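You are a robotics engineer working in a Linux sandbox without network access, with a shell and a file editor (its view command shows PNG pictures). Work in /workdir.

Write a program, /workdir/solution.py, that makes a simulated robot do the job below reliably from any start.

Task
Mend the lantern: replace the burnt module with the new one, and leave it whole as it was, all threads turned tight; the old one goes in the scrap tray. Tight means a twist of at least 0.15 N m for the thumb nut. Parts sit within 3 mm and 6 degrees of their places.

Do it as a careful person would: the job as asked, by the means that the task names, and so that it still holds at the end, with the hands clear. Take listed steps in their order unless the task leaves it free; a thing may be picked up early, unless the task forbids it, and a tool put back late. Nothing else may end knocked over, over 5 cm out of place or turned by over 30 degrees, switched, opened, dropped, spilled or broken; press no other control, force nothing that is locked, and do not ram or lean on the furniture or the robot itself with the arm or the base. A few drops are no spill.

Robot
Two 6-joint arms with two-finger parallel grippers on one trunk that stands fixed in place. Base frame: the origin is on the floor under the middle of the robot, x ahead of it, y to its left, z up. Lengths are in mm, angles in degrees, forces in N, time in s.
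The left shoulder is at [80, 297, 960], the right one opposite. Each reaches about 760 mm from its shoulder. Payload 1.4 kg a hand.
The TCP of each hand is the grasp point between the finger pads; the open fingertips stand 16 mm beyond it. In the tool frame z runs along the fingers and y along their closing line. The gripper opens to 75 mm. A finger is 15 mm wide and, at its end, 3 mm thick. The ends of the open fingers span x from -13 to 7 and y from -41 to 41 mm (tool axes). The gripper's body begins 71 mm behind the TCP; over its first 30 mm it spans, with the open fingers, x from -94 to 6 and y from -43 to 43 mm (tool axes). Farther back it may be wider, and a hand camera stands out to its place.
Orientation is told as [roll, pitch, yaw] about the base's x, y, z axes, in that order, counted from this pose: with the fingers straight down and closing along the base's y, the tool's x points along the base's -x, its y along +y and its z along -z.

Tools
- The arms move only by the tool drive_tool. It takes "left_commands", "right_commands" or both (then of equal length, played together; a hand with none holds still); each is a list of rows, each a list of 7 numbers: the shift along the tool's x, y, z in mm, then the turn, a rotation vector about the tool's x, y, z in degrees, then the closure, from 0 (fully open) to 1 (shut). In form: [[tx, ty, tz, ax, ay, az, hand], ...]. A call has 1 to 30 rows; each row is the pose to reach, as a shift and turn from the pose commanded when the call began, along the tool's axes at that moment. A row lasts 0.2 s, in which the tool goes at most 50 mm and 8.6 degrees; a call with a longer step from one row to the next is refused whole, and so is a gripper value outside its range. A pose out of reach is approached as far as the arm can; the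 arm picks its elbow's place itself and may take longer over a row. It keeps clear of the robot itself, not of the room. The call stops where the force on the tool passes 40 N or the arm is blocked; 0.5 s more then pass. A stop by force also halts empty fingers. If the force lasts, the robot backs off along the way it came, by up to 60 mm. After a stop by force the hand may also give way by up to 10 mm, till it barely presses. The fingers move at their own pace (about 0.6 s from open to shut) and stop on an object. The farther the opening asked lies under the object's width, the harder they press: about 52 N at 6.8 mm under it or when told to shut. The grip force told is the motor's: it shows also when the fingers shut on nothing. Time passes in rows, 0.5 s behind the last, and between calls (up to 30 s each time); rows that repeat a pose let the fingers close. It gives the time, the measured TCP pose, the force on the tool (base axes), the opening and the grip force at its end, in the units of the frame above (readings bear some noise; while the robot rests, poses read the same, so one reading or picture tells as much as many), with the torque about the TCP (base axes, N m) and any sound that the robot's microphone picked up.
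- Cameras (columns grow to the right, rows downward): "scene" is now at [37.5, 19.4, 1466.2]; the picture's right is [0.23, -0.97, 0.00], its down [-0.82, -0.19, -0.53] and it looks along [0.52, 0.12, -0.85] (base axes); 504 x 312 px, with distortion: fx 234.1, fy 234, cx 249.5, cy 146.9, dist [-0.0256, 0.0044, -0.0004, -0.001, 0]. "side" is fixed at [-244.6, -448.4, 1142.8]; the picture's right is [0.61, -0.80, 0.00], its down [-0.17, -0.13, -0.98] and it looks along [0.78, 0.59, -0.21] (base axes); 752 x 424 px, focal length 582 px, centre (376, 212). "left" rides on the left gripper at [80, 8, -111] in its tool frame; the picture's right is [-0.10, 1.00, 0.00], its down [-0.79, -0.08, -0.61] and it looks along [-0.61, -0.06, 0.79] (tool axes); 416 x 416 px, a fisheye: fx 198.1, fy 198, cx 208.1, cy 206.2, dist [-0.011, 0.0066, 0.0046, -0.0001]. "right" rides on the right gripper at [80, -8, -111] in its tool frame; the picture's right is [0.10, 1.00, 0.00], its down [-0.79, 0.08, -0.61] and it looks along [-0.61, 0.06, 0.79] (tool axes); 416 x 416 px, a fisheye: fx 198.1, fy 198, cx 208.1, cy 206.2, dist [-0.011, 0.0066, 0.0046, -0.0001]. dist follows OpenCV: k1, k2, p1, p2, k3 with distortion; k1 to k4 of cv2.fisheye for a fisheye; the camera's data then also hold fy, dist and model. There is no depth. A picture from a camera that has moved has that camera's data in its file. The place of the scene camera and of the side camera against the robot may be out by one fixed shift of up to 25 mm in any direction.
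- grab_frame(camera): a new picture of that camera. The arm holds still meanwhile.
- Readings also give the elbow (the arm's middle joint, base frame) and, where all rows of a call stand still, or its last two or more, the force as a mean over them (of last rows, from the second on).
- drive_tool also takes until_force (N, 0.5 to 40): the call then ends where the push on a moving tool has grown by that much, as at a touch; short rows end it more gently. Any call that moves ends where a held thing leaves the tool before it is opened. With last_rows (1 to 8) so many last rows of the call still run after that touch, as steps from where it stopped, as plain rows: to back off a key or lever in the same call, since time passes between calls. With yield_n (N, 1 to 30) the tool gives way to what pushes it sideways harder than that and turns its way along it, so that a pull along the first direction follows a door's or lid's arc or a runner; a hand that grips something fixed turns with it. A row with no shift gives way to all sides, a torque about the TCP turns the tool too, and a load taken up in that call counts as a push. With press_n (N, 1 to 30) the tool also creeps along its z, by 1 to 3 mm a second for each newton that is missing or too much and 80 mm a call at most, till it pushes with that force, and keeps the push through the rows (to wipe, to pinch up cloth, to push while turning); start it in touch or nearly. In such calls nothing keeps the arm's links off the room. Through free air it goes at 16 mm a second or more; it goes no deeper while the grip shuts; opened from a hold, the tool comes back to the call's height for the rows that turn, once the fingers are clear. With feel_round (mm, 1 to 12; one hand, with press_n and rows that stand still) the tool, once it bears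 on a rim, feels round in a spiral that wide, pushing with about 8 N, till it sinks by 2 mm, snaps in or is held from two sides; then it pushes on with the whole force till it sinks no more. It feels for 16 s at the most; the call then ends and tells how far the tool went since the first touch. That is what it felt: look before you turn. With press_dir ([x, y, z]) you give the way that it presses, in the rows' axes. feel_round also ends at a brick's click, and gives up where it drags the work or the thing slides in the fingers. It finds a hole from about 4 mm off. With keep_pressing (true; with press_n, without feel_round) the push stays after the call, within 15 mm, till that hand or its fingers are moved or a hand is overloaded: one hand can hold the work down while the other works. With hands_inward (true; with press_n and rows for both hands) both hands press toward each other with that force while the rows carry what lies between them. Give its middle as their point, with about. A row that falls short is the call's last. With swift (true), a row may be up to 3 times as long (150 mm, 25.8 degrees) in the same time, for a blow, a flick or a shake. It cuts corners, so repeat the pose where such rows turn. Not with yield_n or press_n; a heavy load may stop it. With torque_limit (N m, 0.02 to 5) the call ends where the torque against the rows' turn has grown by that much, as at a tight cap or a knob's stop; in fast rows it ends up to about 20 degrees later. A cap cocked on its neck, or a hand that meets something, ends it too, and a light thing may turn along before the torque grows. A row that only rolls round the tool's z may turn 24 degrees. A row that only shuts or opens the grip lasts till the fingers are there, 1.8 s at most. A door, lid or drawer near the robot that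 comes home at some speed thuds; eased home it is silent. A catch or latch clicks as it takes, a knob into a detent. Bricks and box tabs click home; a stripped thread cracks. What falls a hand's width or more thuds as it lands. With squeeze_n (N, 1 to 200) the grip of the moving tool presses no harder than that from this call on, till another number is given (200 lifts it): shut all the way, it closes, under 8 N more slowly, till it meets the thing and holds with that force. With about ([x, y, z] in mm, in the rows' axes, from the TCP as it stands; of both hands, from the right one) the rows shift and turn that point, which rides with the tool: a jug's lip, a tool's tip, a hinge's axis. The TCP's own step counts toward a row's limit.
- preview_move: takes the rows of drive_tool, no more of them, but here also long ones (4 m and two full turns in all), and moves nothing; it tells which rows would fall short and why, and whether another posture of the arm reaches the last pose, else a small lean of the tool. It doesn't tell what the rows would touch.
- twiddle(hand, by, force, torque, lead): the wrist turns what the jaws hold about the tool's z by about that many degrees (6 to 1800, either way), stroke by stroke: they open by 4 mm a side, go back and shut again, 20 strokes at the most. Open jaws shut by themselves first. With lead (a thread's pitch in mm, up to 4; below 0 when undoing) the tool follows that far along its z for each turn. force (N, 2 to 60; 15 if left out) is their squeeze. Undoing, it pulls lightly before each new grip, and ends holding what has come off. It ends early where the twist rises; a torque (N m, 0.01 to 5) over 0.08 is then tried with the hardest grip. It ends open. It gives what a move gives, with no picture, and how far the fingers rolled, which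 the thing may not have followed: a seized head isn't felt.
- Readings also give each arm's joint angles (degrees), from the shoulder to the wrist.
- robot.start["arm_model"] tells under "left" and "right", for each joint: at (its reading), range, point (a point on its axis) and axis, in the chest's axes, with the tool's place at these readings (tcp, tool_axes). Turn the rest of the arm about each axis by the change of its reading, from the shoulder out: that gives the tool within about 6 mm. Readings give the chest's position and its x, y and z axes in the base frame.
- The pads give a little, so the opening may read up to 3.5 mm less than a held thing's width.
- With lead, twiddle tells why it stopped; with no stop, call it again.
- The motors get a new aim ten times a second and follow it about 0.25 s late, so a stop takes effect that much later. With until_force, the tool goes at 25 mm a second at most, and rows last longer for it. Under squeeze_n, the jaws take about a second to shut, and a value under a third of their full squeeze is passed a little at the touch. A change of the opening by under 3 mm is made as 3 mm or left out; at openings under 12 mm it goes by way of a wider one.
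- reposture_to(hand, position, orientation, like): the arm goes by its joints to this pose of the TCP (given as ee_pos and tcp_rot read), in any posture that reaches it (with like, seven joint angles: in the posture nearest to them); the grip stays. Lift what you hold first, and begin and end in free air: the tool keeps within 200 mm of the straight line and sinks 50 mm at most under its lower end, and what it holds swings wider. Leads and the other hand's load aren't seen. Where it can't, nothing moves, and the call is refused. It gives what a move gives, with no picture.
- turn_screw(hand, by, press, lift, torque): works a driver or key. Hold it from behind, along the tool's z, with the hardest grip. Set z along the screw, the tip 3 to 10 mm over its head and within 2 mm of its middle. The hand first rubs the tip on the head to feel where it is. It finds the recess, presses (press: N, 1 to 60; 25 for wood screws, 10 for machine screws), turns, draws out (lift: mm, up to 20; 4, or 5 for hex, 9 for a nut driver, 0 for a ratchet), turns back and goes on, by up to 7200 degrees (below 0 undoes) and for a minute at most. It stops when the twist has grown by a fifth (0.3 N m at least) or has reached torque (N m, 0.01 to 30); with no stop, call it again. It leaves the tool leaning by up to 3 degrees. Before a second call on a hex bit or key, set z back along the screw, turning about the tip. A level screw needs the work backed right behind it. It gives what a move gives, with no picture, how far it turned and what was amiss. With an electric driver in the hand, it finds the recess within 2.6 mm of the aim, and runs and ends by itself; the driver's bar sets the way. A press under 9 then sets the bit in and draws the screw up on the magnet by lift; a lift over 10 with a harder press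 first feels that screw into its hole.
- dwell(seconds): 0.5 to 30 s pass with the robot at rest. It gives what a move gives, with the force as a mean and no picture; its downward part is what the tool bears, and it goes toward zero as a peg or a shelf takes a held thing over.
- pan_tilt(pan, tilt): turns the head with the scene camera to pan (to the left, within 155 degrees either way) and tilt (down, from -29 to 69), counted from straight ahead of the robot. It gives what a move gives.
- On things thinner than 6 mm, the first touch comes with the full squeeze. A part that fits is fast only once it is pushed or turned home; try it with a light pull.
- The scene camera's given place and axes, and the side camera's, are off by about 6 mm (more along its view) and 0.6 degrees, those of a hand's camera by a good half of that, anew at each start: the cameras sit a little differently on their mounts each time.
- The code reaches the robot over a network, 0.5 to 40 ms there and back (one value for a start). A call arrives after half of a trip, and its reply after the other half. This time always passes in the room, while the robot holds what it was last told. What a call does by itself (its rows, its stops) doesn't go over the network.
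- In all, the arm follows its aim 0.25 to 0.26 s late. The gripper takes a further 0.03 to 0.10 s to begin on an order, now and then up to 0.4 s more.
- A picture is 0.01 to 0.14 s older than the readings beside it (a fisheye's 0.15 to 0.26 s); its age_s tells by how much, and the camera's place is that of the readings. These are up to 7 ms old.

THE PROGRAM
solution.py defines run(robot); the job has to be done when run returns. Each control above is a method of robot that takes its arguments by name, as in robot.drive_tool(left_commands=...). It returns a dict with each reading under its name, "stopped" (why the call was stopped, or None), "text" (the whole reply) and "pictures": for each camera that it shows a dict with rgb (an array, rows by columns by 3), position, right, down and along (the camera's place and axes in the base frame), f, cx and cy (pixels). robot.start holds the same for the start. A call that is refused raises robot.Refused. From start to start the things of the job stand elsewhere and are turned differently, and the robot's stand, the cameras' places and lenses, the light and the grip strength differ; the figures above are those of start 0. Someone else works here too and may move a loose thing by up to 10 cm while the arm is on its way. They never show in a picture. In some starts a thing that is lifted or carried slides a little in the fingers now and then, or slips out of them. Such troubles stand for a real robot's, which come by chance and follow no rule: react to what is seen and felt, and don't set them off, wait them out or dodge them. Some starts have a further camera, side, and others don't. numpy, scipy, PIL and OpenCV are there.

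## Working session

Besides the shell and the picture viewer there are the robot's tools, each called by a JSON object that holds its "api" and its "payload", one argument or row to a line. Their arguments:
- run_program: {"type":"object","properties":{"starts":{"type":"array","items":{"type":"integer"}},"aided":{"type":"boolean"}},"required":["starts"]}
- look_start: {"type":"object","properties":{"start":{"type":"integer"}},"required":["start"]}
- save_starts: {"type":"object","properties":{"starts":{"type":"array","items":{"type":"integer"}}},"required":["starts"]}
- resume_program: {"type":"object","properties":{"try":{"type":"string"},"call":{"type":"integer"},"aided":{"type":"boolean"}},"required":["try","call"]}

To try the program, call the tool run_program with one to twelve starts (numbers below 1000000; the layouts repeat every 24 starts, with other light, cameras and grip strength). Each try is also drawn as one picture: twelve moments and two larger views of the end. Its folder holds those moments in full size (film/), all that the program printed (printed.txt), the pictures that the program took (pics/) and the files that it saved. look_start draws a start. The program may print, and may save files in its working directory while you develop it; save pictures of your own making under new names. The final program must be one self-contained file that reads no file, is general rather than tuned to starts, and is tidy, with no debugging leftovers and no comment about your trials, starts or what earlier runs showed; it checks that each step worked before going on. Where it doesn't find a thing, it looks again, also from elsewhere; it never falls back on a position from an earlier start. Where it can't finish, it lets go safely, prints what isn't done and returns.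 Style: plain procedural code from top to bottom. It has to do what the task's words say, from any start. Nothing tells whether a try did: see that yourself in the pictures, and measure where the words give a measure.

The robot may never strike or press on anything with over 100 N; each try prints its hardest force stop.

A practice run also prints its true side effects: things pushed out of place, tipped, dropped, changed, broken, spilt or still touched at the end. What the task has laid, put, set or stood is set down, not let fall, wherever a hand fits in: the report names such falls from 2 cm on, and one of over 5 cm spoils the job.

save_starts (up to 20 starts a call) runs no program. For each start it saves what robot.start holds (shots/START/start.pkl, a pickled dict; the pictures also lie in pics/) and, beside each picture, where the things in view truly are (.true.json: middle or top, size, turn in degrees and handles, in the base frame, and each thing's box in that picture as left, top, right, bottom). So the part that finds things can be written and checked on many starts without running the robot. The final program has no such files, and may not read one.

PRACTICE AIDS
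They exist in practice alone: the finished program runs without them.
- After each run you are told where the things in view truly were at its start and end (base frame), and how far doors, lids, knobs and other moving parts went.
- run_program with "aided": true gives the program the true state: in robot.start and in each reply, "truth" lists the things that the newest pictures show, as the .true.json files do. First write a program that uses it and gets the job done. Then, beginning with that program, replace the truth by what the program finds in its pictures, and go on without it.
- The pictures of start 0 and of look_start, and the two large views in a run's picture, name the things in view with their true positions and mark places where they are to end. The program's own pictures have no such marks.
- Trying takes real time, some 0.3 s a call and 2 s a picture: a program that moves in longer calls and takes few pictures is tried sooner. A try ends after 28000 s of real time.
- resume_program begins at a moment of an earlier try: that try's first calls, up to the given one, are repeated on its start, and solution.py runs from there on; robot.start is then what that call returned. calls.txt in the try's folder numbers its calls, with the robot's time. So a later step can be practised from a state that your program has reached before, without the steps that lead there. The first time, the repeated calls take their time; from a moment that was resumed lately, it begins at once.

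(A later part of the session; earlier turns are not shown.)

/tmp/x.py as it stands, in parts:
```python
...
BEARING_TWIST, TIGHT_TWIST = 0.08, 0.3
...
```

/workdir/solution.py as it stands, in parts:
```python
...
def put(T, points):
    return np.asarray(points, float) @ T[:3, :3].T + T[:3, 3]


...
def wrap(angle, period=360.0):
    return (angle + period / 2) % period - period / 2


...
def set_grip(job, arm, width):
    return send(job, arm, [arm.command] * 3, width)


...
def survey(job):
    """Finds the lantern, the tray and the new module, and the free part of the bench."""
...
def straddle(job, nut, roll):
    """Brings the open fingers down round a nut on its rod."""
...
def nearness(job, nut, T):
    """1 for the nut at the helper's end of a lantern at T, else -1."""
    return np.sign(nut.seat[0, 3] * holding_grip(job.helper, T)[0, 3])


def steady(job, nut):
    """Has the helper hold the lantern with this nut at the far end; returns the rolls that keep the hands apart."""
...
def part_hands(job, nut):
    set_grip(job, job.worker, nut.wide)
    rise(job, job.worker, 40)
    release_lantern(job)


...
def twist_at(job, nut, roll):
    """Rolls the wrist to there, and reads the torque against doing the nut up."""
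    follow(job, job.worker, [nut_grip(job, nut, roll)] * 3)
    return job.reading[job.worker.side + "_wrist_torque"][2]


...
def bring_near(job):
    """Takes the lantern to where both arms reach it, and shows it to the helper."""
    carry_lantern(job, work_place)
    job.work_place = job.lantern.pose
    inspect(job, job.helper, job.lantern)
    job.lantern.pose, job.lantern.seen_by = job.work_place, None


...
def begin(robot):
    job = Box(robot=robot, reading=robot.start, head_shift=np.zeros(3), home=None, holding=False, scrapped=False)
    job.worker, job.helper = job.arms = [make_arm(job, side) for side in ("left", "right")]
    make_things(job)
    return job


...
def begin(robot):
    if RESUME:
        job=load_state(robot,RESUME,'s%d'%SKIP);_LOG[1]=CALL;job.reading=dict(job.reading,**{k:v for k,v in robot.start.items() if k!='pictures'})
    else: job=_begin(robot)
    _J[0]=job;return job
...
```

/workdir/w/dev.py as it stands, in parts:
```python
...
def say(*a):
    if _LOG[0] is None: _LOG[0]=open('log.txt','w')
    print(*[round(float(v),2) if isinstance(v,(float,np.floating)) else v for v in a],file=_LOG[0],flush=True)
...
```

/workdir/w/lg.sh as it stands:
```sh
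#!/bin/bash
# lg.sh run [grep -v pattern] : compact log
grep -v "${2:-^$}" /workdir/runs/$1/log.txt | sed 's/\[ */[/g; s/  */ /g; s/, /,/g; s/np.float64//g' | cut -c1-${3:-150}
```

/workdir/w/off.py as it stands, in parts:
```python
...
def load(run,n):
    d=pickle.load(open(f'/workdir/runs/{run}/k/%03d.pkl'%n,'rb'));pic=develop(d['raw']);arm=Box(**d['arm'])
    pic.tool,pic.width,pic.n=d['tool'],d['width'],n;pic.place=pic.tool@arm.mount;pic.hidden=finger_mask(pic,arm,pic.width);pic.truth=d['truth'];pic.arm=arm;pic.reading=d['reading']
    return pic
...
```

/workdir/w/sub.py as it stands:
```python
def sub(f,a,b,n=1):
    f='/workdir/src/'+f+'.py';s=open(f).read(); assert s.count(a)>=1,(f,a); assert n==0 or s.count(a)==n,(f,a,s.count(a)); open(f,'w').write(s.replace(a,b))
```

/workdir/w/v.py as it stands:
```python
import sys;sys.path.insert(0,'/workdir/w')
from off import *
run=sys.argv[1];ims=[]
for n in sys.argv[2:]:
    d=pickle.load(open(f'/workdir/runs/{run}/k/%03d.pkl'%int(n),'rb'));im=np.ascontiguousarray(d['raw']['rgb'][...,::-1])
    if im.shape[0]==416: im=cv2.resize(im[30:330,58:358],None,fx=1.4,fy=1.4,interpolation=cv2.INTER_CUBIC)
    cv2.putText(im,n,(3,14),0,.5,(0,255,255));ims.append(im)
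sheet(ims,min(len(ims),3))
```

```bash
cd /workdir; for r in $(ls runs | grep "^0[23]"); do [ -f runs/$r/log.txt ] && echo $r $(grep -c "^TW" runs/$r/log.txt) $(grep -c REL runs/$r/log.txt) $(grep "^STEP" runs/$r/log.txt | awk '{printf "%s ",$2}'); done | cut -c1-100; cat w/tq.sh; for e in 22 23 24 25; do echo "#$e"; cat w/e$e.py | head -30; done | cut -c1-220
```

```text
020_start0 0 0
021_start0 0 0
022_start0 0 0
023_start0 0 0
024_start0 0 0
025_start0 0 0
026_start0 0 0
027_start0 0 25
028_start0 6 6
029_start0 0 27
030_start0 0 33
031_start0 0 10
032_start0 0 14
033_start0 0 32
034_start0 0 0 1 2 3
035_start0 0 0
036_start0 0 24 3 4 5 6 7 8 9 10 11 12
037_start0 0 27 12 13 14 15
038_start0 103 11 15 16 17
039_start1 98 53 1 2 3 4 5 6 7 8 9 10 11 12 13 14 15 16 17
039_start16 0 24 1 2 3 4 5 6 7 8 9 10 11
039_start23 0 42 1 2 3 4 5 6 7 8 9 10 11 12 13 14 15
039_start3 95 53 1 2 3 4 5 6 7 8 9 10 11 12 13 14 15 16 17
039_start5 82 53 1 2 3 4 5 6 7 8 9 10 11 12 13 14 15 16 17
039_start8 0 42 1 2 3 4 5 6 7 8 9 10 11 12 13 14 15
#!/bin/bash
/workdir/w/lg.sh $1 'SEE' 330 | awk '/^ \. /{l=$0} /REL/{split(l,a,"F "); printf "\n%s %s %s", substr(a[1],3,4), a[2], $0} /^lag/{printf " %s",$0} /^nut|STATE/{printf "\n%s",$0}' | sed 's/REL base//; s/\.0\([],)]\)/\1/g; s/  */ /g' | cut -c1-220
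#22
def raw(job,arm,rows,**k):
    job.reading=job.robot.drive_tool(left_commands=rows,**k);trace(job,arm,rows);nowrel(job)
def run(robot):
    job=load_state(robot,'029_start0','fine1');s=load_pic_state(robot,'030_start0',617);arm=job.arm=s.arm;job.reading=robot.start;L=job.lantern
    arm.load=None;arm.watched=L
    c=1-10/75
    set_grip(job,arm,10,3);nowrel(job)
    raw(job,arm,[[0,0,0,0,0,0,c]]*10,press_n=20)
    raw(job,arm,[[0,0,0,0,0,0,c]]*3)
    for lim in (.2,.3,.45,.7,1.2):
        raw(job,arm,[[0,0,0,0,0,0,c]]*4+[[0,0,0,0,0,2*(i+1),c] for i in range(12)],press_n=20,torque_limit=lim)
    raw(job,arm,[[0,0,0,0,0,0,c]]*3)
    raw(job,arm,[[0,0,0,0,0,0,1-44/75]]*3)
#23
def run(robot):
    job=load_state(robot,'029_start0','fine1');s=load_pic_state(robot,'030_start0',617);arm=job.arm=s.arm;job.reading=robot.start;L=job.lantern
    arm.load=None;arm.watched=L
    data=[]
    def rec():
        q=joints(job,arm);qc=inverse(arm,arm.command,q);T,J=forward(arm,q,True)
        W=np.r_[np.array(job.reading['left_ft_force'])/1000,job.reading['left_wrist_torque']]
        data.append((qc-q,-J.T@W));say('dq',qc-q,'tau',-J.T@W)
    set_grip(job,arm,10,3);rec()
    T0=arm.command.copy();u=L.pose[:3,0]
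    q0=inverse(arm,T0,joints(job,arm))
    rng=np.random.default_rng(0)
    P=raised(T0,-20);P[:3,3]+=u*15
    q1=inverse(arm,P,q0)
    for k in range(14):
        q=q1+rng.uniform(-1,1,6)*[.6,1,1,1,1,.4]
        send(job,arm,[forward(arm,q)]*4,[arm.closure]*4);rec();nowrel(job)
    pickle.dump(data,open('data.pkl','wb'))
#24
def run(robot):
    job=load_state(robot,'029_start0','fine1');s=load_pic_state(robot,'030_start0',617);arm=job.arm=s.arm;job.reading=robot.start;L=job.lantern
    arm.load=None;arm.watched=None
    for n in job.nuts: n.seat[2,3]=116
    dress_lantern(job)
    L.pose=upright(449,216,740,-61)
    st=pickle.load(open('/workdir/shots/0/start.pkl','rb'));H=job.helper=make_arm(Box(robot=Box(start=st),reading=st),'right');H.command=forward(H,joints(job,H))
    assert sight(job,arm,L,stray=6)
    rise(job,arm,35)
    grip=tool_pose([0,0,126],0)
    move(job,arm,raised(L.pose@grip,35),75)
    assert reach_for(job,arm,L,grip,30)
    assert close_on(job,arm,L,L.pose);nowrel(job)
    rise(job,arm,20,8);nowrel(job)
    goal=upright(365,165,740,-122)
    move(job,arm,raised(goal@inv(L.held),20));nowrel(job)
    move(job,arm,raised(goal@inv(L.held),-3),step=6);nowrel(job)
    T=true_pose(job,arm)@L.held;L.pose=upright(*T[:2,3],740,yaw_of(T));let_go(job,arm,75);nowrel(job);arm.watched=None
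    rise(job,arm,40);assert sight(job,arm,L)
    nut=job.nuts[0];N=put(L.pose,nut.seat[:3,3])
    move(job,arm,tool_pose(N+[0,0,45],outward(arm,N)+50),44);assert sight(job,arm,L)
    hold=tool_pose([34,0,110],180,60)
    move(job,H,tool_pose([330,-250,980],40,30))
    move(job,H,L.pose@pose([90,0,50])@hold,75)
    assert sight(job,H,L,stray=5)
    move(job,H,L.pose@pose([55,0,0])@hold,75)
    assert sight(job,H,L,stray=1)
    move(job,H,L.pose@hold,75,step=15);look(job,H);nowrel(job)
    set_grip(job,H,50,3);look(job,H);nowrel(job)
    arm.watched=None
#25
def run(robot):
    job=load_state(robot,'034_start0','s2');_LOG[1]=32;job.reading=robot.start;arm=job.worker
    nut=far_nut(job);travel(job,arm,nut_grip(job,nut,0,50),nut.wide);hold_lantern(job)
    low,high=held_rolls(job,nut);straddle(job,nut,low);save_state(job,'held')
    def sweep(a,b,w,n=5):
        set_grip(job,arm,w,3);out=[]
        for r in np.linspace(a,b,n+1)[1:]:
            follow(job,arm,line(arm,true_pose(job,arm),nut_grip(job,nut,r))+[nut_grip(job,nut,r)]*2)
            out.append(twist(job))
            if 'crack' in job.reading['text']: say('CURVE crack');return False
        T={t['name']+str(radius_of(job.helper,t['centre'])>radius_of(job.helper,job.lantern.pose[:3,3])+20):t for t in job.reading['truth'] if 'centre' in t}
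        say('CURVE',w,int(b-a),out,job.reading['left_ft_force'],job.reading['left_wrist_torque'][:2],wrap(T['thumb nutTrue']['yaw']-T['lantern baseFalse']['yaw']),T['thumb nutTrue']['foot_top_z'][0],T['lantern baseFalse'
        return max(out)<2.5
    sweep(low,high,44);sweep(high,low,44)
    for k in range(6):
        sweep(low,high,10);swing_back(job,nut,low)
    swing_back(job,nut,high);save_state(job,'loose')
    for k in range(22):
        if not sweep(high,low,10): break
        swing_back(job,nut,high)
```

```bash
cd /workdir; grep -h "^CURVE" runs/035_start0/log.txt | sed 's/np.float64//g; s/[()]//g; s/  */ /g' | cut -c1-170; w/lg.sh 039_start3 '^$' 200 | sed -n '/STEP 3 /,/STEP 5 /p' | grep REL | sed 's/REL base//; s/\[[0-9.]*,[0-9.]*\],//g' | cut -c1-100 | awk 'NR%2==1' | head -14; python3 - <<'E'
import pickle,glob
d=pickle.load(open(sorted(glob.glob('/workdir/runs/044_start26/k/*.pkl'))[-1],'rb'))
for t in d['truth']:
    if t['name'] in('thumb nut','lantern hood'): print(t)
E
```

```text
CURVE 44 76 [-0.03, -0.07, -0.04, -0.05, -0.03] [3.0, 0.1, -0.5] [-0.01, 0.05] 0.0 856.0 -115.0
CURVE 44 -76 [0.07, 0.05, 0.0, 0.05, 0.03] [2.9, -0.3, -0.4] [0.01, 0.0] 0.0 856.0 -115.0
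CURVE 10 76 [-0.09, -0.04, -0.06, -0.05, -0.09] [5.0, -1.5, 0.4] [0.19, 0.08] 72.0 856.0 -114.0
CURVE 10 76 [-0.06, -0.06, -0.05, -0.11, -0.06] [4.0, -1.5, 0.2] [0.21, 0.11] 150.0 856.0 -114.0
CURVE 10 76 [-0.11, 0.0, -0.04, 0.03, -0.06] [4.1, -1.1, -0.5] [-0.13, 0.0] -134.0 857.0 -114.0
CURVE 10 76 [-0.02, -0.09, -0.06, -0.08, -0.03] [4.5, -1.4, 0.0] [-0.1, 0.08] -62.0 857.0 -114.0
CURVE 10 76 [-0.06, -0.08, -0.02, -0.07, -0.04] [3.0, -1.0, -1.7] [0.1, 0.14] 15.0 857.0 -114.0
CURVE 10 76 [-0.06, -0.05, 0.01, -0.05, 0.0] [3.2, -2.1, 0.5] [0.24, 0.13] 92.0 857.0 -114.0
CURVE 10 -76 [0.02, 0.05, 0.03, 0.06, 0.05] [1.6, -0.2, 0.5] [0.14, -0.22] 16.0 857.0 -115.0
CURVE 10 -76 [0.04, 0.0, 0.07, 0.02, 0.07] [2.7, 0.1, 0.7] [-0.12, 0.09] -59.0 857.0 -115.0
CURVE 10 -76 [0.07, 0.09, 0.04, 0.06, 0.07] [1.4, 1.0, -0.8] [-0.02, -0.05] -136.0 857.0 -115.0
CURVE 10 -76 [0.05, 0.06, 0.1, 0.05, 0.07] [2.2, -0.2, 0.1] [0.15, -0.12] 149.0 856.0 -116.0
CURVE 10 -76 [0.06, 0.09, 0.05, 0.02, 0.09] [2.0, 1.1, 0.6] [0.04, -0.03] 75.0 856.0 -116.0
CURVE 10 -76 [0.06, 0.07, 0.04, 0.09, 0.13] [2.5, 0.2, -0.3] [0.26, 0.05] -1.0 856.0 -116.0
CURVE 10 -76 [0.08, 0.11, 0.16, 0.15, 0.17] [3.3, 0.0, 0.3] [0.06, -0.17] -77.0 856.0 -116.0
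CURVE 10 -76 [0.16, 0.14, 0.18, 0.14, 0.22] [0.7, 0.3, 0.1] [0.06, -0.18] -136.0 856.0 -116.0
CURVE 10 -76 [0.21, 0.21, 0.23, 0.41, 0.25] [3.1, -0.1, 0.5] [0.04, -0.04] 165.0 855.0 -116.0
CURVE 10 -76 [0.61, 0.26, 0.29, 0.64, 0.0] [0.0, -0.3, -0.4] [0.0, 0.0] 166.0 855.0 -116.0
CURVE 10 -76 [0.64, 0.27, 0.3, 0.64, 0.14] [3.7, -1.2, -0.5] [0.14, -0.04] 166.0 855.0 -117.0
CURVE 10 -76 [0.63, 0.3, 0.23, 0.63, 0.17] [2.5, -1.3, 0.1] [0.14, 0.02] 166.0 855.0 -117.0
CURVE 10 -76 [0.65, 0.23, 0.29, 0.64, 0.17] [4.5, -1.6, 0.7] [0.11, 0.07] 166.0 855.0 -117.0
CURVE 10 -76 [0.63, 0.28, 0.28, 0.65, 0.13] [4.1, -1.6, 0.5] [0.01, 0.04] 166.0 855.0 -117.0
CURVE 10 -76 [0.62, 0.33, 0.23, 0.67, 0.12] [2.4, -1.0, -0.6] [0.05, 0.05] 166.0 855.0 -117.0
CURVE 10 -76 [0.63, 0.3, 0.27, 0.59, 0.17] [3.2, -1.5, -0.2] [0.06, 0.1] 166.0 855.0 -117.0
CURVE 10 -76 [0.66, 0.27, 0.24, 0.65, 0.14] [4.9, -1.8, 0.5] [0.06, 0.11] 166.0 855.0 -117.0
CURVE 10 -76 [0.54, 0.31, 0.23, 0.59, 0.14] [5.1, -1.2, -0.7] [0.09, 0.01] 166.0 855.0 -117.0
CURVE 10 -76 [0.6, 0.3, 0.28, 0.65, 0.13] [2.2, -1.5, 0.4] [0.11, 0.0] 166.0 855.0 -117.0
CURVE 10 -76 [0.61, 0.29, 0.3, 0.62, 0.13] [4.2, -1.1, 0.8] [0.14, 0.05] 166.0 855.0 -117.0
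CURVE 10 -76 [0.69, 0.34, 0.25, 0.66, 0.32] [2.8, 0.3, 0.2] [0.05, -0.01] 166.0 856.0 -118.0
CURVE 10 -76 [0.69, 0.31, 0.25, 0.61, 0.35] [2.3, 1.9, -0.1] [0.09, 0.03] 165.0 855.0 -117.0
  [387.0,313.0] -86.0 0 hood [844.0,875.0] 0 nuts [(0.0,856.0),(29.0,856.0)]
  [384.0,310.0] -83.0 0 hood [844.0,876.0] 0 nuts [(0.0,856.0),(90.0,857.0)]
  [384.0,309.0] -82.0 0 hood [844.0,876.0] 0 nuts [(0.0,856.0),(151.0,858.0)]
  [380.0,304.0] -77.0 0 hood [844.0,876.0] 0 nuts [(0.0,856.0),(-154.0,860.0)]
  [378.0,302.0] -76.0 0 hood [844.0,876.0] 0 nuts [(0.0,856.0),(-87.0,861.0)]
  [375.0,297.0] -70.0 0 hood [844.0,876.0] 0 nuts [(0.0,856.0),(-31.0,862.0)]
  [374.0,296.0] -69.0 0 hood [844.0,875.0] 0 nuts [(27.0,856.0)]
  [375.0,298.0] -67.0 0 hood [844.0,876.0] 0 nuts [(90.0,857.0)]
  [376.0,299.0] -67.0 0 hood [844.0,875.0] 0 nuts [(154.0,858.0)]
  [376.0,300.0] -65.0 0 hood [844.0,875.0] 0 nuts [(-145.0,859.0)]
  [377.0,302.0] -65.0 0 hood [844.0,875.0] 0 nuts [(-80.0,861.0)]
  [378.0,303.0] -65.0 0 hood [844.0,875.0] 0 nuts [(-20.0,862.0)]
{'name': 'lantern hood', 'centre': [508.0, 239.0, 860.0], 'size': [122.0, 58.0, 31.0], 'yaw': -71.0, 'tilt': 0, 'foot_top_z': [844.0, 875.0]}
{'name': 'thumb nut', 'centre': [493.0, 284.0, 863.0], 'size': [24.0, 24.0, 15.0], 'yaw': -91.0, 'tilt': 0, 'foot_top_z': [856.0, 871.0]}
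{'name': 'thumb nut', 'centre': [524.0, 195.0, 864.0], 'size': [24.0, 24.0, 15.0], 'yaw': 118.0, 'tilt': 0, 'foot_top_z': [856.0, 871.0]}
```

```bash
cd /workdir; cat > w/t8.py <<'E'
import pickle,glob,sys,numpy as np,re
run=sys.argv[1];steps={}
for l in open(f'runs/{run}/log.txt'):
    m=re.match(r'STATE s(\d+) after call (\d+)',l)
    if m: steps[int(m[1])]=int(m[2])
def step(n): return min([k for k,v in steps.items() if n<=v] or [99])
out={}
for f in sorted(glob.glob(f'runs/{run}/k/*.pkl')):
    n=int(f[-7:-4]);s=step(n)
    if s not in (3,4,13,14,15,16,17): continue
    T=pickle.load(open(f,'rb'))['truth'];b=[t for t in T if t['name']=='lantern base' and 'centre' in t]
    if not b: continue
    b=b[0];u=np.array([np.cos(np.radians(b['yaw'])),np.sin(np.radians(b['yaw']))])
    for t in T:
        if t['name']=='thumb nut' and 'centre' in t and t['foot_top_z'][0]>850 and t['foot_top_z'][0]<866:
            x=(np.array(t['centre'][:2])-b['centre'][:2])@u
            if abs(abs(x)-47)>4: continue
            z=(t['foot_top_z'][0]+t['centre'][2]-7.5)/2-800
            e='%d:%.2f'%((t['yaw']-b['yaw']+180)%360-180,z);L=out.setdefault((int(np.sign(x)),s),[])
            if not L or L[-1].split(':')[1]!=e.split(':')[1] or abs(int(L[-1].split(':')[0])-int(e.split(':')[0]))>4: L.append(e)
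for k in sorted(out): print(k,' '.join(out[k]))
E
python3 w/t8.py 044_start26; python3 w/t8.py 044_start33
```

```text
(-1, 3) 0:55.75
(-1, 4) 0:55.75 30:55.75 -121:56.75 90:57.25 -60:57.75 149:58.25 3:58.75 -146:59.25 67:60.25 -86:60.75 126:61.25 -23:61.75
(-1, 14) -171:64.25 -171:61.75 -26:61.25 123:60.75 -89:60.25 60:59.75 -153:58.75 -4:58.25 151:57.75 -62:57.25 89:56.75
(-1, 15) 89:56.75 30:56.25 -47:56.25 -124:56.25 162:55.75 90:55.75 17:55.25
(-1, 16) -21:55.75 -20:55.25
(-1, 17) -20:55.75
(1, 3) 0:55.75 30:55.75 -117:56.75 90:57.25 -56:57.75 158:58.25 9:58.75 -137:59.75 76:60.25 -71:60.75 136:61.25 -9:61.75
(1, 13) -170:63.25 -170:62.25 -23:61.25 132:60.75 -82:60.25 66:59.75 -144:58.75 2:58.25 149:57.75 -63:57.25 86:56.75
(1, 14) 86:56.75
(1, 15) 87:56.75
(1, 16) 86:56.75 28:56.25 -46:56.25 -121:56.25
(1, 17) -171:56.25
(-1, 3) 0:55.75
(-1, 4) 0:55.75 28:55.75 -121:56.75 91:57.25 -61:57.75 154:58.25 5:58.75 -145:59.75 67:60.25 -82:60.75 130:61.25 -21:61.75
(-1, 14) -166:63.25 -165:61.75 -13:61.25 135:60.75 -78:60.25 73:59.75 -143:58.75 6:58.25 160:57.75 -45:57.25 100:56.75
(-1, 15) 100:56.75 41:56.25 -36:56.25 -110:56.25 178:55.75 102:55.75 28:55.25
(-1, 16) 1:55.75 1:55.25
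(-1, 17) 1:55.75
(1, 3) 0:55.75 29:55.75 -118:56.75 91:57.25 -60:57.75 156:58.25 5:58.75 -146:59.25 63:60.25 -85:60.75 124:61.25 -27:61.75
(1, 13) -176:63.25 -176:61.75 -29:61.25 118:60.75 -93:60.25 57:59.75 -154:58.75 -5:58.25 149:57.75 -63:57.25 85:56.75
(1, 14) 85:56.75
(1, 15) 85:56.75
(1, 16) 86:56.75 28:56.75 -48:56.25 -123:56.25
(1, 17) -178:56.25
```

```bash
cd /workdir; cat > w/e27.py <<'E'
def nutyaw(job,nut):
    T=[t for t in job.reading['truth'] if 'centre' in t];b=[t for t in T if t['name']=='lantern base'][0]
    P=put(job.lantern.pose,nut.seat[:3,3])[:2];n=min([t for t in T if t['name']=='thumb nut'],key=lambda t:np.linalg.norm(P-t['centre'][:2]))
    return int(wrap(n['yaw']-b['yaw'])),(n['foot_top_z'][0]+n['centre'][2]-7.5)/2-800
def sweep(job,nut,rolls,tag,limit=9):
    out=[]
    for r in rolls:
        out.append(twist_at(job,nut,r))
        if out[-1]>limit: break
    say('CURVE',tag,' '.join('%d'%round(100*v) for v in out),nutyaw(job,nut),'crack' in job.reading['text']);return out[-1]>limit,r
def probe(job,nut,tighten_too=True):
    arm=job.worker;low,high=steady(job,nut);straddle(job,nut,low)
    sweep(job,nut,low+np.arange(1,5)*2,'idle undo');set_grip(job,arm,10)
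    sweep(job,nut,low+8+np.arange(1,16)*2,'undo');sweep(job,nut,[high],'undo')
    for k in range(6):
        stop,r=sweep(job,nut,np.arange(high-4,low-1,-4),'do up',0.35)
        if stop: break
        swing_back(job,nut,high)
    for k in range(2):
        swing_back(job,nut,high);set_grip(job,arm,10);sweep(job,nut,np.arange(high-4,high-41,-4),'again')
    swing_back(job,nut,low);sweep(job,nut,low+np.arange(1,5)*2,'idle undo');set_grip(job,arm,10)
    sweep(job,nut,low+8+np.arange(1,14)*2,'undo')
    sweep(job,nut,low+34-np.arange(1,18)*2,'do up',0.4)
    part_hands(job,nut)
_tw=twist_at;_sb=swing_back
def swing_back(job,nut,r):
    v=_sb(job,nut,r)
    if r==max(r,HL[0]): pass
    return v
HL=[0]
def run(robot):
    job=begin(robot);survey(job);bring_near(job)
    order=sorted(job.nuts,key=lambda nut:-nearness(job,nut,job.lantern.pose))
    for nut in order+order[:1]:
        say('CURVE nut');probe(job,nut)
E
python3 - <<'E'
s=open('/workdir/w/e27.py').read()
s=s.replace("        swing_back(job,nut,high)\n    for k in range(2)","        swing_back(job,nut,high);set_grip(job,arm,10)\n    for k in range(2)")
i=s.index('_tw=');j=s.index('def run');open('/workdir/w/e27.py','w').write(s[:i]+s[j:])
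E
cat src/0_head.py src/[a-y]_*.py w/dev.py w/e27.py > solution.py; sync
```

```text
(no output)
```

{"api": "run_program", "payload": {
  "starts": [0],
  "aided": true
}}

```text
start 0: the program ran to its end; ended at 681 s after 526 calls; force stops 0; side effects: none; picture: runs/045_start0/film.png
truly, at the start (base frame, mm): lantern base middle [429.0, 232.0, 804.0], turned -31.0 degrees; new module middle [556.0, 151.0, 760.0], turned 125.0 degrees; cone reflector middle [429.0, 232.0, 811.0], turned -31.0 degrees; lantern globe middle [429.0, 232.0, 818.0], turned -31.0 degrees; lantern hood middle [429.0, 232.0, 860.0], turned -31.0 degrees; thumb nut middle [389.0, 256.0, 863.0], turned -31.0 degrees; thumb nut middle [469.0, 207.0, 863.0], turned -31.0 degrees; burnt module middle [429.0, 232.0, 812.0], turned -31.0 degrees; scrap tray top [544.0, 12.0, 744.0], turned -176.0 degrees; scrap tray middle [544.0, 12.0, 753.0], turned -176.0 degrees
truly, at the end (base frame, mm): lantern base middle [387.0, 169.0, 804.0], turned 65.0 degrees; new module middle [556.0, 151.0, 760.0], turned 125.0 degrees; cone reflector middle [387.0, 170.0, 811.0], turned 66.0 degrees; lantern globe middle [387.0, 169.0, 818.0], turned 66.0 degrees; lantern hood middle [387.0, 169.0, 860.0], turned 66.0 degrees; thumb nut middle [368.0, 127.0, 863.0], turned -91.0 degrees; thumb nut middle [407.0, 212.0, 863.0], turned -135.0 degrees; burnt module middle [387.0, 170.0, 812.0], turned 66.0 degrees; scrap tray top [544.0, 12.0, 744.0], turned -176.0 degrees; scrap tray middle [544.0, 12.0, 753.0], turned -176.0 degrees; leaflet middle [779.0, 130.0, 873.0], turned -105.0 degrees; round lens middle [435.0, 620.0, 745.0], turned -90.0 degrees; wide reflector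 middle [525.0, 610.0, 751.0], turned -90.0 degrees
```

```bash
cd /workdir; grep -h "^CURVE" runs/045_start0/log.txt | sed 's/np.float64//g; s/False//' | cut -c7-170
```

```text
nut
idle undo -3 0 -5 -8 (0, 55.75) 
undo -12 -10 -8 -8 -12 -7 -7 -7 -8 -5 -8 -7 -2 -8 -8 (33, 55.75) 
undo -5 (72, 56.25) 
do up 0 8 8 8 6 6 3 2 4 8 4 4 8 7 9 11 13 10 12 (-3, 55.75) 
do up 9 10 13 14 9 10 16 10 13 15 13 10 14 14 14 12 15 14 15 (-79, 55.75) 
do up 13 12 18 15 15 14 15 18 13 13 16 12 21 15 2 5 20 17 16 (-135, 55.75) 
do up 28 14 16 20 22 25 27 23 22 21 23 24 24 27 20 22 46 (160, 55.25) 
again 17 40 69 76 71 69 55 34 33 24 (160, 55.75) 
again 11 38 66 77 65 61 55 36 33 19 (160, 55.25) 
idle undo -1 -4 -4 -2 (160, 55.25) 
undo -13 -13 -15 -18 -15 -15 -4 -14 -6 -8 1 -11 -12 (170, 55.25) 
do up 13 22 23 24 21 27 50 (160, 55.25) 
nut
idle undo -1 -3 -1 -1 (0, 56.25) 
undo -15 -12 -11 -14 -10 -8 -11 -10 -14 -10 -12 -10 -10 -9 -13 (32, 56.25) 
undo -11 (70, 56.25) 
do up 5 10 12 14 10 13 12 11 11 9 12 12 13 13 14 16 12 14 15 (-1, 55.75) 
do up 15 14 18 16 13 12 13 16 16 17 14 17 14 16 18 15 22 21 20 (-76, 55.75) 
do up 17 11 -2 15 17 18 16 19 19 15 17 17 20 17 21 21 17 20 23 (-134, 55.75) 
do up 30 24 23 23 21 19 43 (-157, 55.75) 
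again 3 35 52 76 70 60 57 45 35 24 (-157, 55.75) 
again 3 26 51 74 70 63 52 43 34 20 (-157, 55.75) 
idle undo -1 -2 -4 -3 (-157, 55.75) 
undo -9 -10 -12 -13 -9 -11 -5 -1 1 -10 -13 -10 -20 (-147, 55.75) 
do up 17 21 24 19 20 17 47 (-157, 55.75) 
nut
idle undo -4 -5 -2 -3 (160, 55.25) 
undo -18 -22 -20 -27 -24 -24 -21 -16 -17 -11 -8 -3 0 -9 -16 (170, 55.25) 
undo -23 (-154, 55.75) 
do up 22 29 31 33 27 34 27 32 31 31 30 32 33 71 (160, 55.25) 
again 23 51 67 76 68 55 49 39 26 16 (160, 55.75) 
again 18 42 65 79 71 68 54 30 29 13 (160, 55.75) 
idle undo -5 -1 -1 -6 (160, 55.25) 
undo -17 -23 -17 -16 -14 -11 -9 -7 2 -9 -13 -17 -22 (165, 55.25) 
do up 7 24 31 34 31 51 (160, 55.25) 
```

```bash
cd /workdir; python3 - <<'E'
import sys;sys.path.insert(0,'w')
from sub import sub
sub('0_head','BEARING_TWIST, TIGHT_TWIST = 0.08, 0.3','BEARING_TWIST, TIGHT_TWIST = 0.1, 0.4')
sub('g_nuts','or nut.undone < 1:','or nut.undone < 0.45:')
sub('g_nuts','till it is about a turn from tight','till it almost bears on the hood')
E
sync; w/lg.sh 044_start47 '^$' 170 | sed -n '/STEP 3 /,$p' | sed 's/hood \[[^]]*\] . //; s/\[[-0-9.]*,[-0-9.]*,[-0-9.]*\] o/o/' | sed -n '1,12p;52,84p'
```

```text
STEP 3 remove ['thumb nut'] t 75.2
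 . 35 t 83.2 24 l [211.6 485.3 1020.2] 49.6 F [2.8,2.1,0.8] o 75.0 0.0 
 . 36 t 87.0 16 r [374.1 -99.5 910.8] -73.7 F [0.6,0.0,1.5] o 44.0 0.1 
 SEE 37 lantern rms 0.16 sup 164 / 319 dq [0.01 -0.29 -0.08 0. 0.04 -0.25] dW [0.9 -2.54 0.27] -> [361.2 -55.1] 111.1
 . 38 t 89.0 7 r [379.1 -99.5 894.5] -73.7 F [-1.1,0.6,0.6] o 44.0 0.1 
 SEE 39 lantern rms 0.18 sup 175 / 352 dq [0.04 -0.06 0.05 0.02 0.16 -0.05] dW [-0.1 -0.17 -0.31] -> [361.4 -55.2] 110.8
 . 40 t 91.0 7 r [377. -98.7 875.9] -74.1 F [0.2,1.7,1.0] o 44.0 0.0 
 SEE 41 lantern rms 0.21 sup 181 / 389 dq [0.04 -0.03 -0.02 -0.01 0.14 0.03] dW [-0.18 -0.04 0.01] -> [361.5 -55.3] 110.8
 . 42 t 93.3 8 r [377.9 -98.7 875.9] -44.1 F [-3.5,-2.1,-0.1] o 22.8 51.3 
 REL base [359.0,-58.0] -68.0 0 nuts [([341.0,-14.0],0.0,856.0),([376.0,-101.0],30.0,856.0)]
 . 43 t 95.0 6 r [379.1 -97.9 875.9] -73.8 F [3.1,1.4,0.3] o 43.7 0.1 
 SEE 44 lantern rms 0.2 sup 179 / 389 dq [0.02 0.06 0.01 -0.04 0.05 0.03] dW [-0.8 0.54 0.52] -> [361.3 -56.2] 111.3
 SEE 74 lantern rms 0.21 sup 181 / 375 dq [0.04 0.02 0.01 -0.01 0.02 0. ] dW [-0.42 -0.1 0.43] -> [359.3 -60.5] 113.6
 . 75 t 170.6 15 r [379.3 -107.5 882.8] 137.1 F [2.3,1.3,0.4] o 22.8 51.4 
 REL base [357.0,-64.0] -67.0 0 nuts [([339.0,-21.0],0.0,856.0),([376.0,-107.0],-160.0,862.0)]
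 . 76 t 171.7 3 r [379.2 -107.5 882.8] 137.1 F [2.6,1.0,0.3] o 22.8 51.3 
 . 77 t 173.5 6 r [378.5 -109. 894.6] 137.0 F [0.5,-1.1,-3.2] o 22.8 51.2 
 FREE? [-4.27 5.4 12.13 4.35 -5.12 7.69] 34.43 145.78
 . 79 t 175.3 6 r [378.7 -105.6 888.1] 137.5 F [0.8,0.3,7.9] o 22.8 51.3 
 . 80 t 177.0 3 r [378.7 -106.4 888.8] 137.4 F [0.7,-0.6,0.6] o 43.7 0.0 
 . 81 t 180.6 15 r [377.8 -101.4 881.7] -74.5 F [2.5,1.0,1.0] o 43.7 0.0 
 SEE 82 lantern rms 0.17 sup 139 / 374 dq [0.05 0.04 0. -0.23 0.03 -0.05] dW [-0.22 -0.74 -0.55] -> [360.1 -60.4] 113.1
 . 83 t 184.2 15 r [379.5 -105.3 882.6] 137.5 F [3.2,1.5,1.3] o 16.7 0.0 
 REL base [357.0,-64.0] -67.0 0 nuts [([339.0,-21.0],0.0,856.0),([384.0,-67.0],-20.0,855.0)]
 . 84 t 185.3 3 r [379.3 -105.4 882.6] 137.5 F [1.8,1.7,0.2] o 16.7 0.0 
 . 85 t 186.5 3 r [379.9 -107.2 916.2] 137.5 F [0.7,-0.7,-0.6] o 16.7 0.1 
 . 86 t 193.0 30 r [379.5 -103.9 916.1] -74.3 F [2.3,0.7,0.7] o 43.7 0.1 
 SEE 87 lantern rms 0.16 sup 125 / 317 dq [0.02 -0.01 0.01 -0.14 0. 0.01] dW [-0.57 -1.12 0.08] -> [361.3 -60.5] 113.1
 . 88 t 195.1 7 r [379.8 -103.8 901.1] -74.5 F [-0.3,-0.3,1.7] o 43.7 0.0 
 SEE 89 lantern rms 0.21 sup 137 / 342 dq [-0.05 -0.05 0.03 -0.1 0.03 -0. ] dW [0.25 -0.6 -0.42] -> [361.8 -60.1] 112.7
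 . 90 t 197.1 7 r [379.7 -103.1 881. ] -74.7 F [-0.8,0.4,1.1] o 43.7 0.1 
 SEE 91 lantern rms 0.16 sup 139 / 380 dq [-0.02 -0.05 0.04 -0.12 0.03 0.02] dW [0.15 -0.41 0.12] -> [362.1 -59.8] 112.8
 . 92 t 200.8 15 r [381.3 -102.8 882.3] 137.6 F [2.6,1.4,0.0] o 16.7 0.1 
 REL base [357.0,-64.0] -67.0 0 nuts [([339.0,-21.0],0.0,856.0),([384.0,-67.0],-20.0,855.0)]
 . 93 t 201.9 3 r [381.3 -102.9 882.3] 137.7 F [2.4,2.1,0.1] o 16.7 0.1 
 . 94 t 203.1 3 r [381.3 -103.6 916.7] 137.6 F [0.4,0.3,-2.5] o 16.7 0.1 
 . 95 t 209.6 30 r [381.8 -103.4 916.2] -74.5 F [2.4,1.0,1.0] o 43.7 0.0 
 SEE 96 lantern rms 0.16 sup 124 / 318 dq [0.01 0.02 0.02 -0.13 -0.02 0.01] dW [-0.84 -0.35 0.34] -> [362.7 -60.4] 113.2
 . 97 t 211.6 7 r [381.6 -103.4 901.4] -74.7 F [-0.5,0.4,0.5] o 43.7 0.1 
 SEE 98 lantern rms 0.2 sup 135 / 340 dq [-0.07 -0.04 0.03 0.01 0.04 0.02] dW [0.12 -0.32 -0.46] -> [363. -60.1] 112.7
 . 99 t 213.7 7 r [381.5 -104. 881.4] -75.2 F [1.2,0.8,0.4] o 43.7 0.0 
 SEE 100 lantern rms 0.15 sup 139 / 378 dq [-0.04 0.02 -0.06 0.04 -0.05 0.01] dW [-0.04 0.29 -0.07] -> [362.7 -60.3] 112.7
 . 101 t 217.3 15 r [382.1 -105.8 882.6] 137.2 F [0.0,0.4,-0.6] o 16.7 0.1 
 REL base [357.0,-64.0] -67.0 0 nuts [([339.0,-21.0],0.0,856.0),([384.0,-67.0],-20.0,855.0)]
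 . 102 t 218.4 3 r [382. -105.8 882.7] 137.2 F [1.2,0.9,-0.2] o 16.7 0.0 
```

```bash
cd /workdir; grep -h "FREE?" runs/039*/log.txt runs/044*/log.txt | sed 's/  */ /g' | head -24; cat w/v.py | head -3; python3 w/v.py 044_start47 74 78 82
```

```text
 FREE? [ 0.79 5.91 0.56 -0.02 -0.17 -0.88] 90.81 154.0
 FREE? [-1.35 5.33 -0.26 -0.17 0.31 -0.17] 131.76 154.84
 FREE? [-5.02 -0.08 -0.75 0.11 0.07 -0.95] 82.2 155.51
 FREE? [-8.5 2.12 1.5 1.52 2.66 -0.2 ] 107.98 154.81
 FREE? [-3.66 1.34 0.87 0.12 0.7 -0.5 ] 73.1 155.22
 FREE? [-3.24 1.66 2.49 0.25 -0.09 -1.05] 128.6 153.87
 FREE? [-2.66 1.48 0.99 -1.67 -2.27 -1.36] 71.58 154.82
 FREE? [-2.67 3.05 0.08 -0.16 -0.03 -0.74] 130.59 155.44
 FREE? [-2.42 4.41 0.32 0.08 0.41 -1.04] 99.76 153.02
 FREE? [-1.02 5.23 1.79 -0.33 1.11 -0.66] 123.8 155.62
 FREE? [-3.5 1.41 0.25 -0.58 -0.14 -1.36] 72.63 156.02
 FREE? [-19.18 2.52 7.69 1.75 9.64 3.15] 95.33 155.66
 FREE? [-4.64 -4.23 -0.06 0.78 -1.54 1.03] 77.15 156.65
 FREE? [-13.09 1.2 4.42 2.18 6.02 0.49] 92.25 154.11
 FREE? [-2.92 3.52 -0.13 -1.5 -2.59 -2.72] 71.16 155.6
 FREE? [-1.68 4.56 -1.67 -0.02 -0.56 1.48] 133.3 154.73
 FREE? [-3.99 0.63 -0.4 0.02 0.11 -1.72] 73.53 152.16
 FREE? [-2.47 0.91 -1.03 -0.29 -0.24 0.94] 133.37 154.06
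 FREE? [-4.27 5.4 12.13 4.35 -5.12 7.69] 34.43 145.78
import sys;sys.path.insert(0,'/workdir/w')
from off import *
run=sys.argv[1];ims=[]
```

View /workdir/w/a.png

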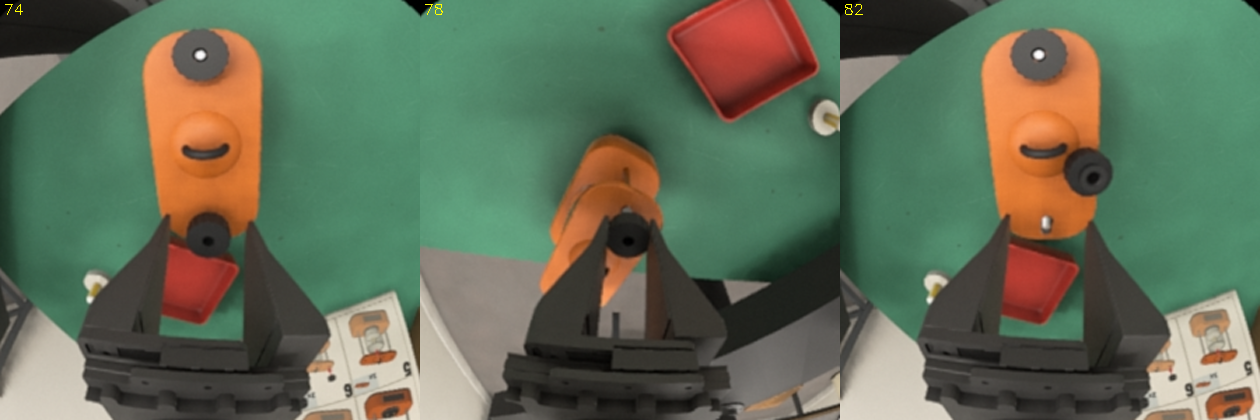

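```bash
cd /workdir; cat > w/ins.sh <<'E'
#!/bin/bash
# ins.sh run step : insertion log, compact
/workdir/w/lg.sh $1 '^$' 200 | sed -n "/STEP $2 /,/STATE s$2 /p" | awk '/HELD/{h=$0;sub(/.*sup /,"",h);sub(/ \/.*at/,"",h);n=$2} /SEE.*module/{print} /PART in L/{sub(/PART in L/,"");p=$0} /NOW/{if(p!=""){sub(/.*NOW/,"");print n,h,"|",p,"|",$0;p=""}} /TROUBLE|WIGGLE/{print}' | cut -c1-170
E
chmod +x w/ins.sh; w/ins.sh 044_start26 9 | awk 'NR<26 || /TROUB/{print} /TROUB/{p=1;next} p{print}' | head -50
```

```text
 SEE 202 new module rms 0.4 sup 46 / 76 dq [-0.11 -0.17 0.24 0.61 -0.04 -0.76] dW [-0.3 -4.31 -0.28] -> [364.7 1.2] 17.4
 SEE 204 new module rms 0.39 sup 56 / 85 dq [-0.06 -0.2 -0.12 0.67 0.07 -0.99] dW [-2.56 3.56 -0.73] -> [361.2 4. ] 15.0
 SEE 206 new module rms 0.34 sup 70 / 94 dq [0.11 0.06 -0.06 0.38 0.14 -0.42] dW [-0.37 2.22 -0.74] -> [360.3 6. ] 15.8
212 48 [12.5 -0.1 31.5] tilt 20.1 |   [-2.1 -6.06 145.39] yaw 178.44 tilt [0.55 0.7 ] |  module 411,193,905 -16 t2 f884;
214 45 [12. -0.1 31.9] tilt 19.8 |   [-1.64 1.98 82.77] yaw -179.79 tilt [0.19 -0.4 ] |  module 405,197,843 -14 t1 f822;
216 47 [12. -0.1 31.9] tilt 19.7 |   [1.5 0.74 64.9 ] yaw 179.59 tilt [-0.17 0.25] |  module 407,199,825 -15 t1 f805;
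218 48 [12. -0.1 31.9] tilt 19.8 |   [-0.16 0.58 59.78] yaw 179.98 tilt [-0.28 -0.02] |  module 407,197,820 -14 t1 f800;
220 47 [12. -0.1 31.9] tilt 19.8 |   [0.15 0.01 59.68] yaw -179.99 tilt [0.06 -0.22] |  module 408,197,820 -14 t1 f800;
222 47 [12. -0.1 31.9] tilt 19.8 |   [-0.23 -1.2 59.46] yaw 179.96 tilt [0.05 -0.12] |  module 409,197,820 -14 t1 f800;
225 48 [12.3 -0.1 31.1] tilt 20.4 |   [1.57 5.48 82.35] yaw -90.08 tilt [-0.44 -1.57] |  module 403,200,843 76 t2 f822;
227 48 [12.3 -0.1 31.1] tilt 20.4 |   [1. 0.16 66.84] yaw -90.34 tilt [-0.49 -0.11] |  module 408,198,827 76 t1 f807;
229 48 [12.3 -0.1 31.1] tilt 20.4 |   [-0.16 -0.5 58.71] yaw -90.21 tilt [0.15 -0.08] |  module 408,196,819 76 t1 f799;
231 48 [12.3 -0.1 31.1] tilt 20.4 |   [0.35 -0.43 58.85] yaw -89.87 tilt [0.16 0.2 ] |  module 408,197,819 76 t0 f799;
233 48 [12.3 -0.1 31.1] tilt 20.4 |   [0.37 -0.41 58.81] yaw -90.08 tilt [0.01 -0.24] |  module 408,197,819 76 t1 f799;
236 46 [12.1 -0. 31.6] tilt 20.1 |   [-3.1 -1.94 83.87] yaw -179.78 tilt [0.63 0.5 ] |  module 408,194,844 -14 t1 f824;
238 48 [12.2 -0. 31.6] tilt 20.1 |   [0.66 0.8 64.75] yaw -179.81 tilt [-0.07 -0.31] |  module 407,198,825 -14 t1 f805;
240 48 [12.2 -0. 31.6] tilt 20.1 |   [0.71 0.38 59.82] yaw 179.97 tilt [-0.2 0.06] |  module 408,198,820 -14 t1 f800;
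242 48 [12.2 -0.1 31.6] tilt 20.1 |   [-0.97 -1.11 59.67] yaw 179.85 tilt [0.17 0.1 ] |  module 408,196,820 -14 t1 f800;
244 48 [12.1 -0.1 31.6] tilt 20.1 |   [0.92 -0.68 59.73] yaw -179.86 tilt [0.09 0.05] |  module 409,198,820 -14 t0 f800;
246 45 [12.1 -0. 31.6] tilt 20.1 |   [-0.41 1.41 59.78] yaw -179.87 tilt [0.01 0.12] |  module 406,197,820 -14 t1 f800;
249 49 [12.4 -0.1 30.8] tilt 20.5 |   [0.4 5.01 82.24] yaw -90.18 tilt [-0.15 -1.38] |  module 403,198,842 76 t2 f822;
251 49 [12.4 -0.1 30.8] tilt 20.6 |   [1.16 -1.35 66.79] yaw -90.19 tilt [-0.14 0.31] |  module 409,197,827 76 t0 f807;
253 48 [12.4 -0.1 30.8] tilt 20.6 |   [0.59 -0.31 59. ] yaw -90.19 tilt [0.24 0.19] |  module 408,197,819 76 t0 f799;
255 49 [12.4 -0.1 30.8] tilt 20.6 |   [-0.73 -0.47 59.01] yaw -89.85 tilt [0.1 0.3] |  module 408,196,819 77 t0 f799;
257 48 [12.4 -0.1 30.8] tilt 20.6 |   [0.26 -0.34 58.99] yaw -90.27 tilt [0.27 0.04] |  module 408,197,819 76 t1 f799;
TROUBLE Trouble('the new module did not go in') [('refit',1283),('put_in',1262)]
 SEE 330 new module rms 0.35 sup 53 / 79 dq [0.07 0.21 0.12 0.17 0.03 0.01] dW [0.21 0.66 -0.89] -> [361.5 40.6] -42.0
 SEE 334 new module rms 0.42 sup 45 / 75 dq [-0.01 -0.21 -0.01 0.21 -0.01 -0.02] dW [-0.99 -0.34 -0.27] -> [360.5 40.9] -37.5
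 SEE 336 new module rms 0.33 sup 59 / 84 dq [-0.08 -0.03 0.06 0.21 0.13 -0.05] dW [-1.49 -0.06 -1.21] -> [359.3 41.7] -38.0
 SEE 338 new module rms 0.32 sup 64 / 96 dq [-0.03 0.2 -0.1 0.05 0.04 0.01] dW [-0.22 0. -1.44] -> [359.1 41.9] -38.9
344 53 [12.3 -0. 29.1] tilt 20.6 |   [-4.09 -4.35 146.84] yaw -179.98 tilt [0.71 0.49] |  module 410,193,907 -15 t1 f886;
346 46 [12.3 -0. 29. ] tilt 20.4 |   [1.63 -0.82 82.69] yaw 179.65 tilt [0.01 -0.09] |  module 409,199,842 -16 t0 f822;
348 48 [12.4 0. 29.1] tilt 20.5 |   [-0.1 0.38 64.83] yaw 179.84 tilt [-0.25 -0.33] |  module 408,197,825 -16 t0 f805;
350 47 [12.4 -0. 29.1] tilt 20.5 |   [1.18 -0.05 59.72] yaw -179.79 tilt [-0.14 0.11] |  module 408,198,820 -15 t0 f800;
352 48 [12.4 0. 29.1] tilt 20.4 |   [-0.17 0.77 59.63] yaw -179.98 tilt [-0.06 -0.05] |  module 407,197,820 -15 t0 f800;
354 48 [12.4 -0. 29.1] tilt 20.4 |   [0.59 -1.92 59.67] yaw -179.98 tilt [-0.15 -0.04] |  module 410,197,820 -15 t0 f800;
357 49 [12.5 -0.1 28.7] tilt 20.6 |   [-0.75 2.5 82.1 ] yaw -89.94 tilt [0.12 -0.9 ] |  module 405,197,842 75 t1 f822;
359 49 [12.4 -0.1 28.7] tilt 20.6 |   [1.51 -0.71 66.23] yaw -90.36 tilt [-0.03 0.1 ] |  module 408,198,827 74 t0 f806;
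361 48 [12.5 -0.1 28.7] tilt 20.6 |   [-0.1 -0.42 58.35] yaw -90.0 tilt [0.02 0.13] |  module 408,196,819 75 t0 f799;
363 48 [12.5 -0.1 28.6] tilt 20.7 |   [-0.29 -0.45 58.41] yaw -89.83 tilt [-0.21 -0.08] |  module 408,196,819 75 t0 f799;
365 48 [12.5 -0.1 28.6] tilt 20.7 |   [-0.07 -0.44 58.35] yaw -90.03 tilt [-0.09 0.05] |  module 408,196,819 75 t0 f799;
368 45 [12.3 0. 28.9] tilt 20.3 |   [-1.58 -0.63 83.82] yaw -179.64 tilt [0.58 -0.12] |  module 408,196,844 -15 t0 f824;
370 48 [12.3 0. 29. ] tilt 20.3 |   [0.41 0.86 65.75] yaw -179.74 tilt [-0.18 -0.15] |  module 407,198,826 -15 t0 f806;
372 47 [12.3 0. 29. ] tilt 20.3 |   [0.26 1.3 59.76] yaw 179.76 tilt [-0.06 0. ] |  module 407,198,820 -16 t0 f800;
374 48 [12.3 0. 29. ] tilt 20.3 |   [-0.33 -2.06 59.71] yaw -179.86 tilt [0.02 0.05] |  module 410,196,820 -15 t0 f800;
376 45 [12.3 0. 29. ] tilt 20.2 |   [0.63 -0.49 59.77] yaw -179.85 tilt [0.06 -0.16] |  module 409,197,820 -15 t0 f800;
378 46 [12.3 0.1 29. ] tilt 20.2 |   [-0.19 1.47 59.81] yaw 179.92 tilt [-0.01 0.02] |  module 406,197,820 -15 t0 f800;
381 49 [12.4 -0. 28.6] tilt 20.5 |   [-0.06 1.39 83.9 ] yaw -89.98 tilt [0.04 -0.78] |  module 406,197,844 75 t1 f824;
383 50 [12.4 -0.1 28.6] tilt 20.5 |   [0.69 0.6 66.04] yaw -90.23 tilt [0.05 -0.32] |  module 407,198,826 74 t0 f806;
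385 49 [12.3 -0. 28.6] tilt 20.5 |   [0.43 -0.39 56.77] yaw -90.51 tilt [0.18 0.21] |  module 408,197,817 74 t0 f797;
```

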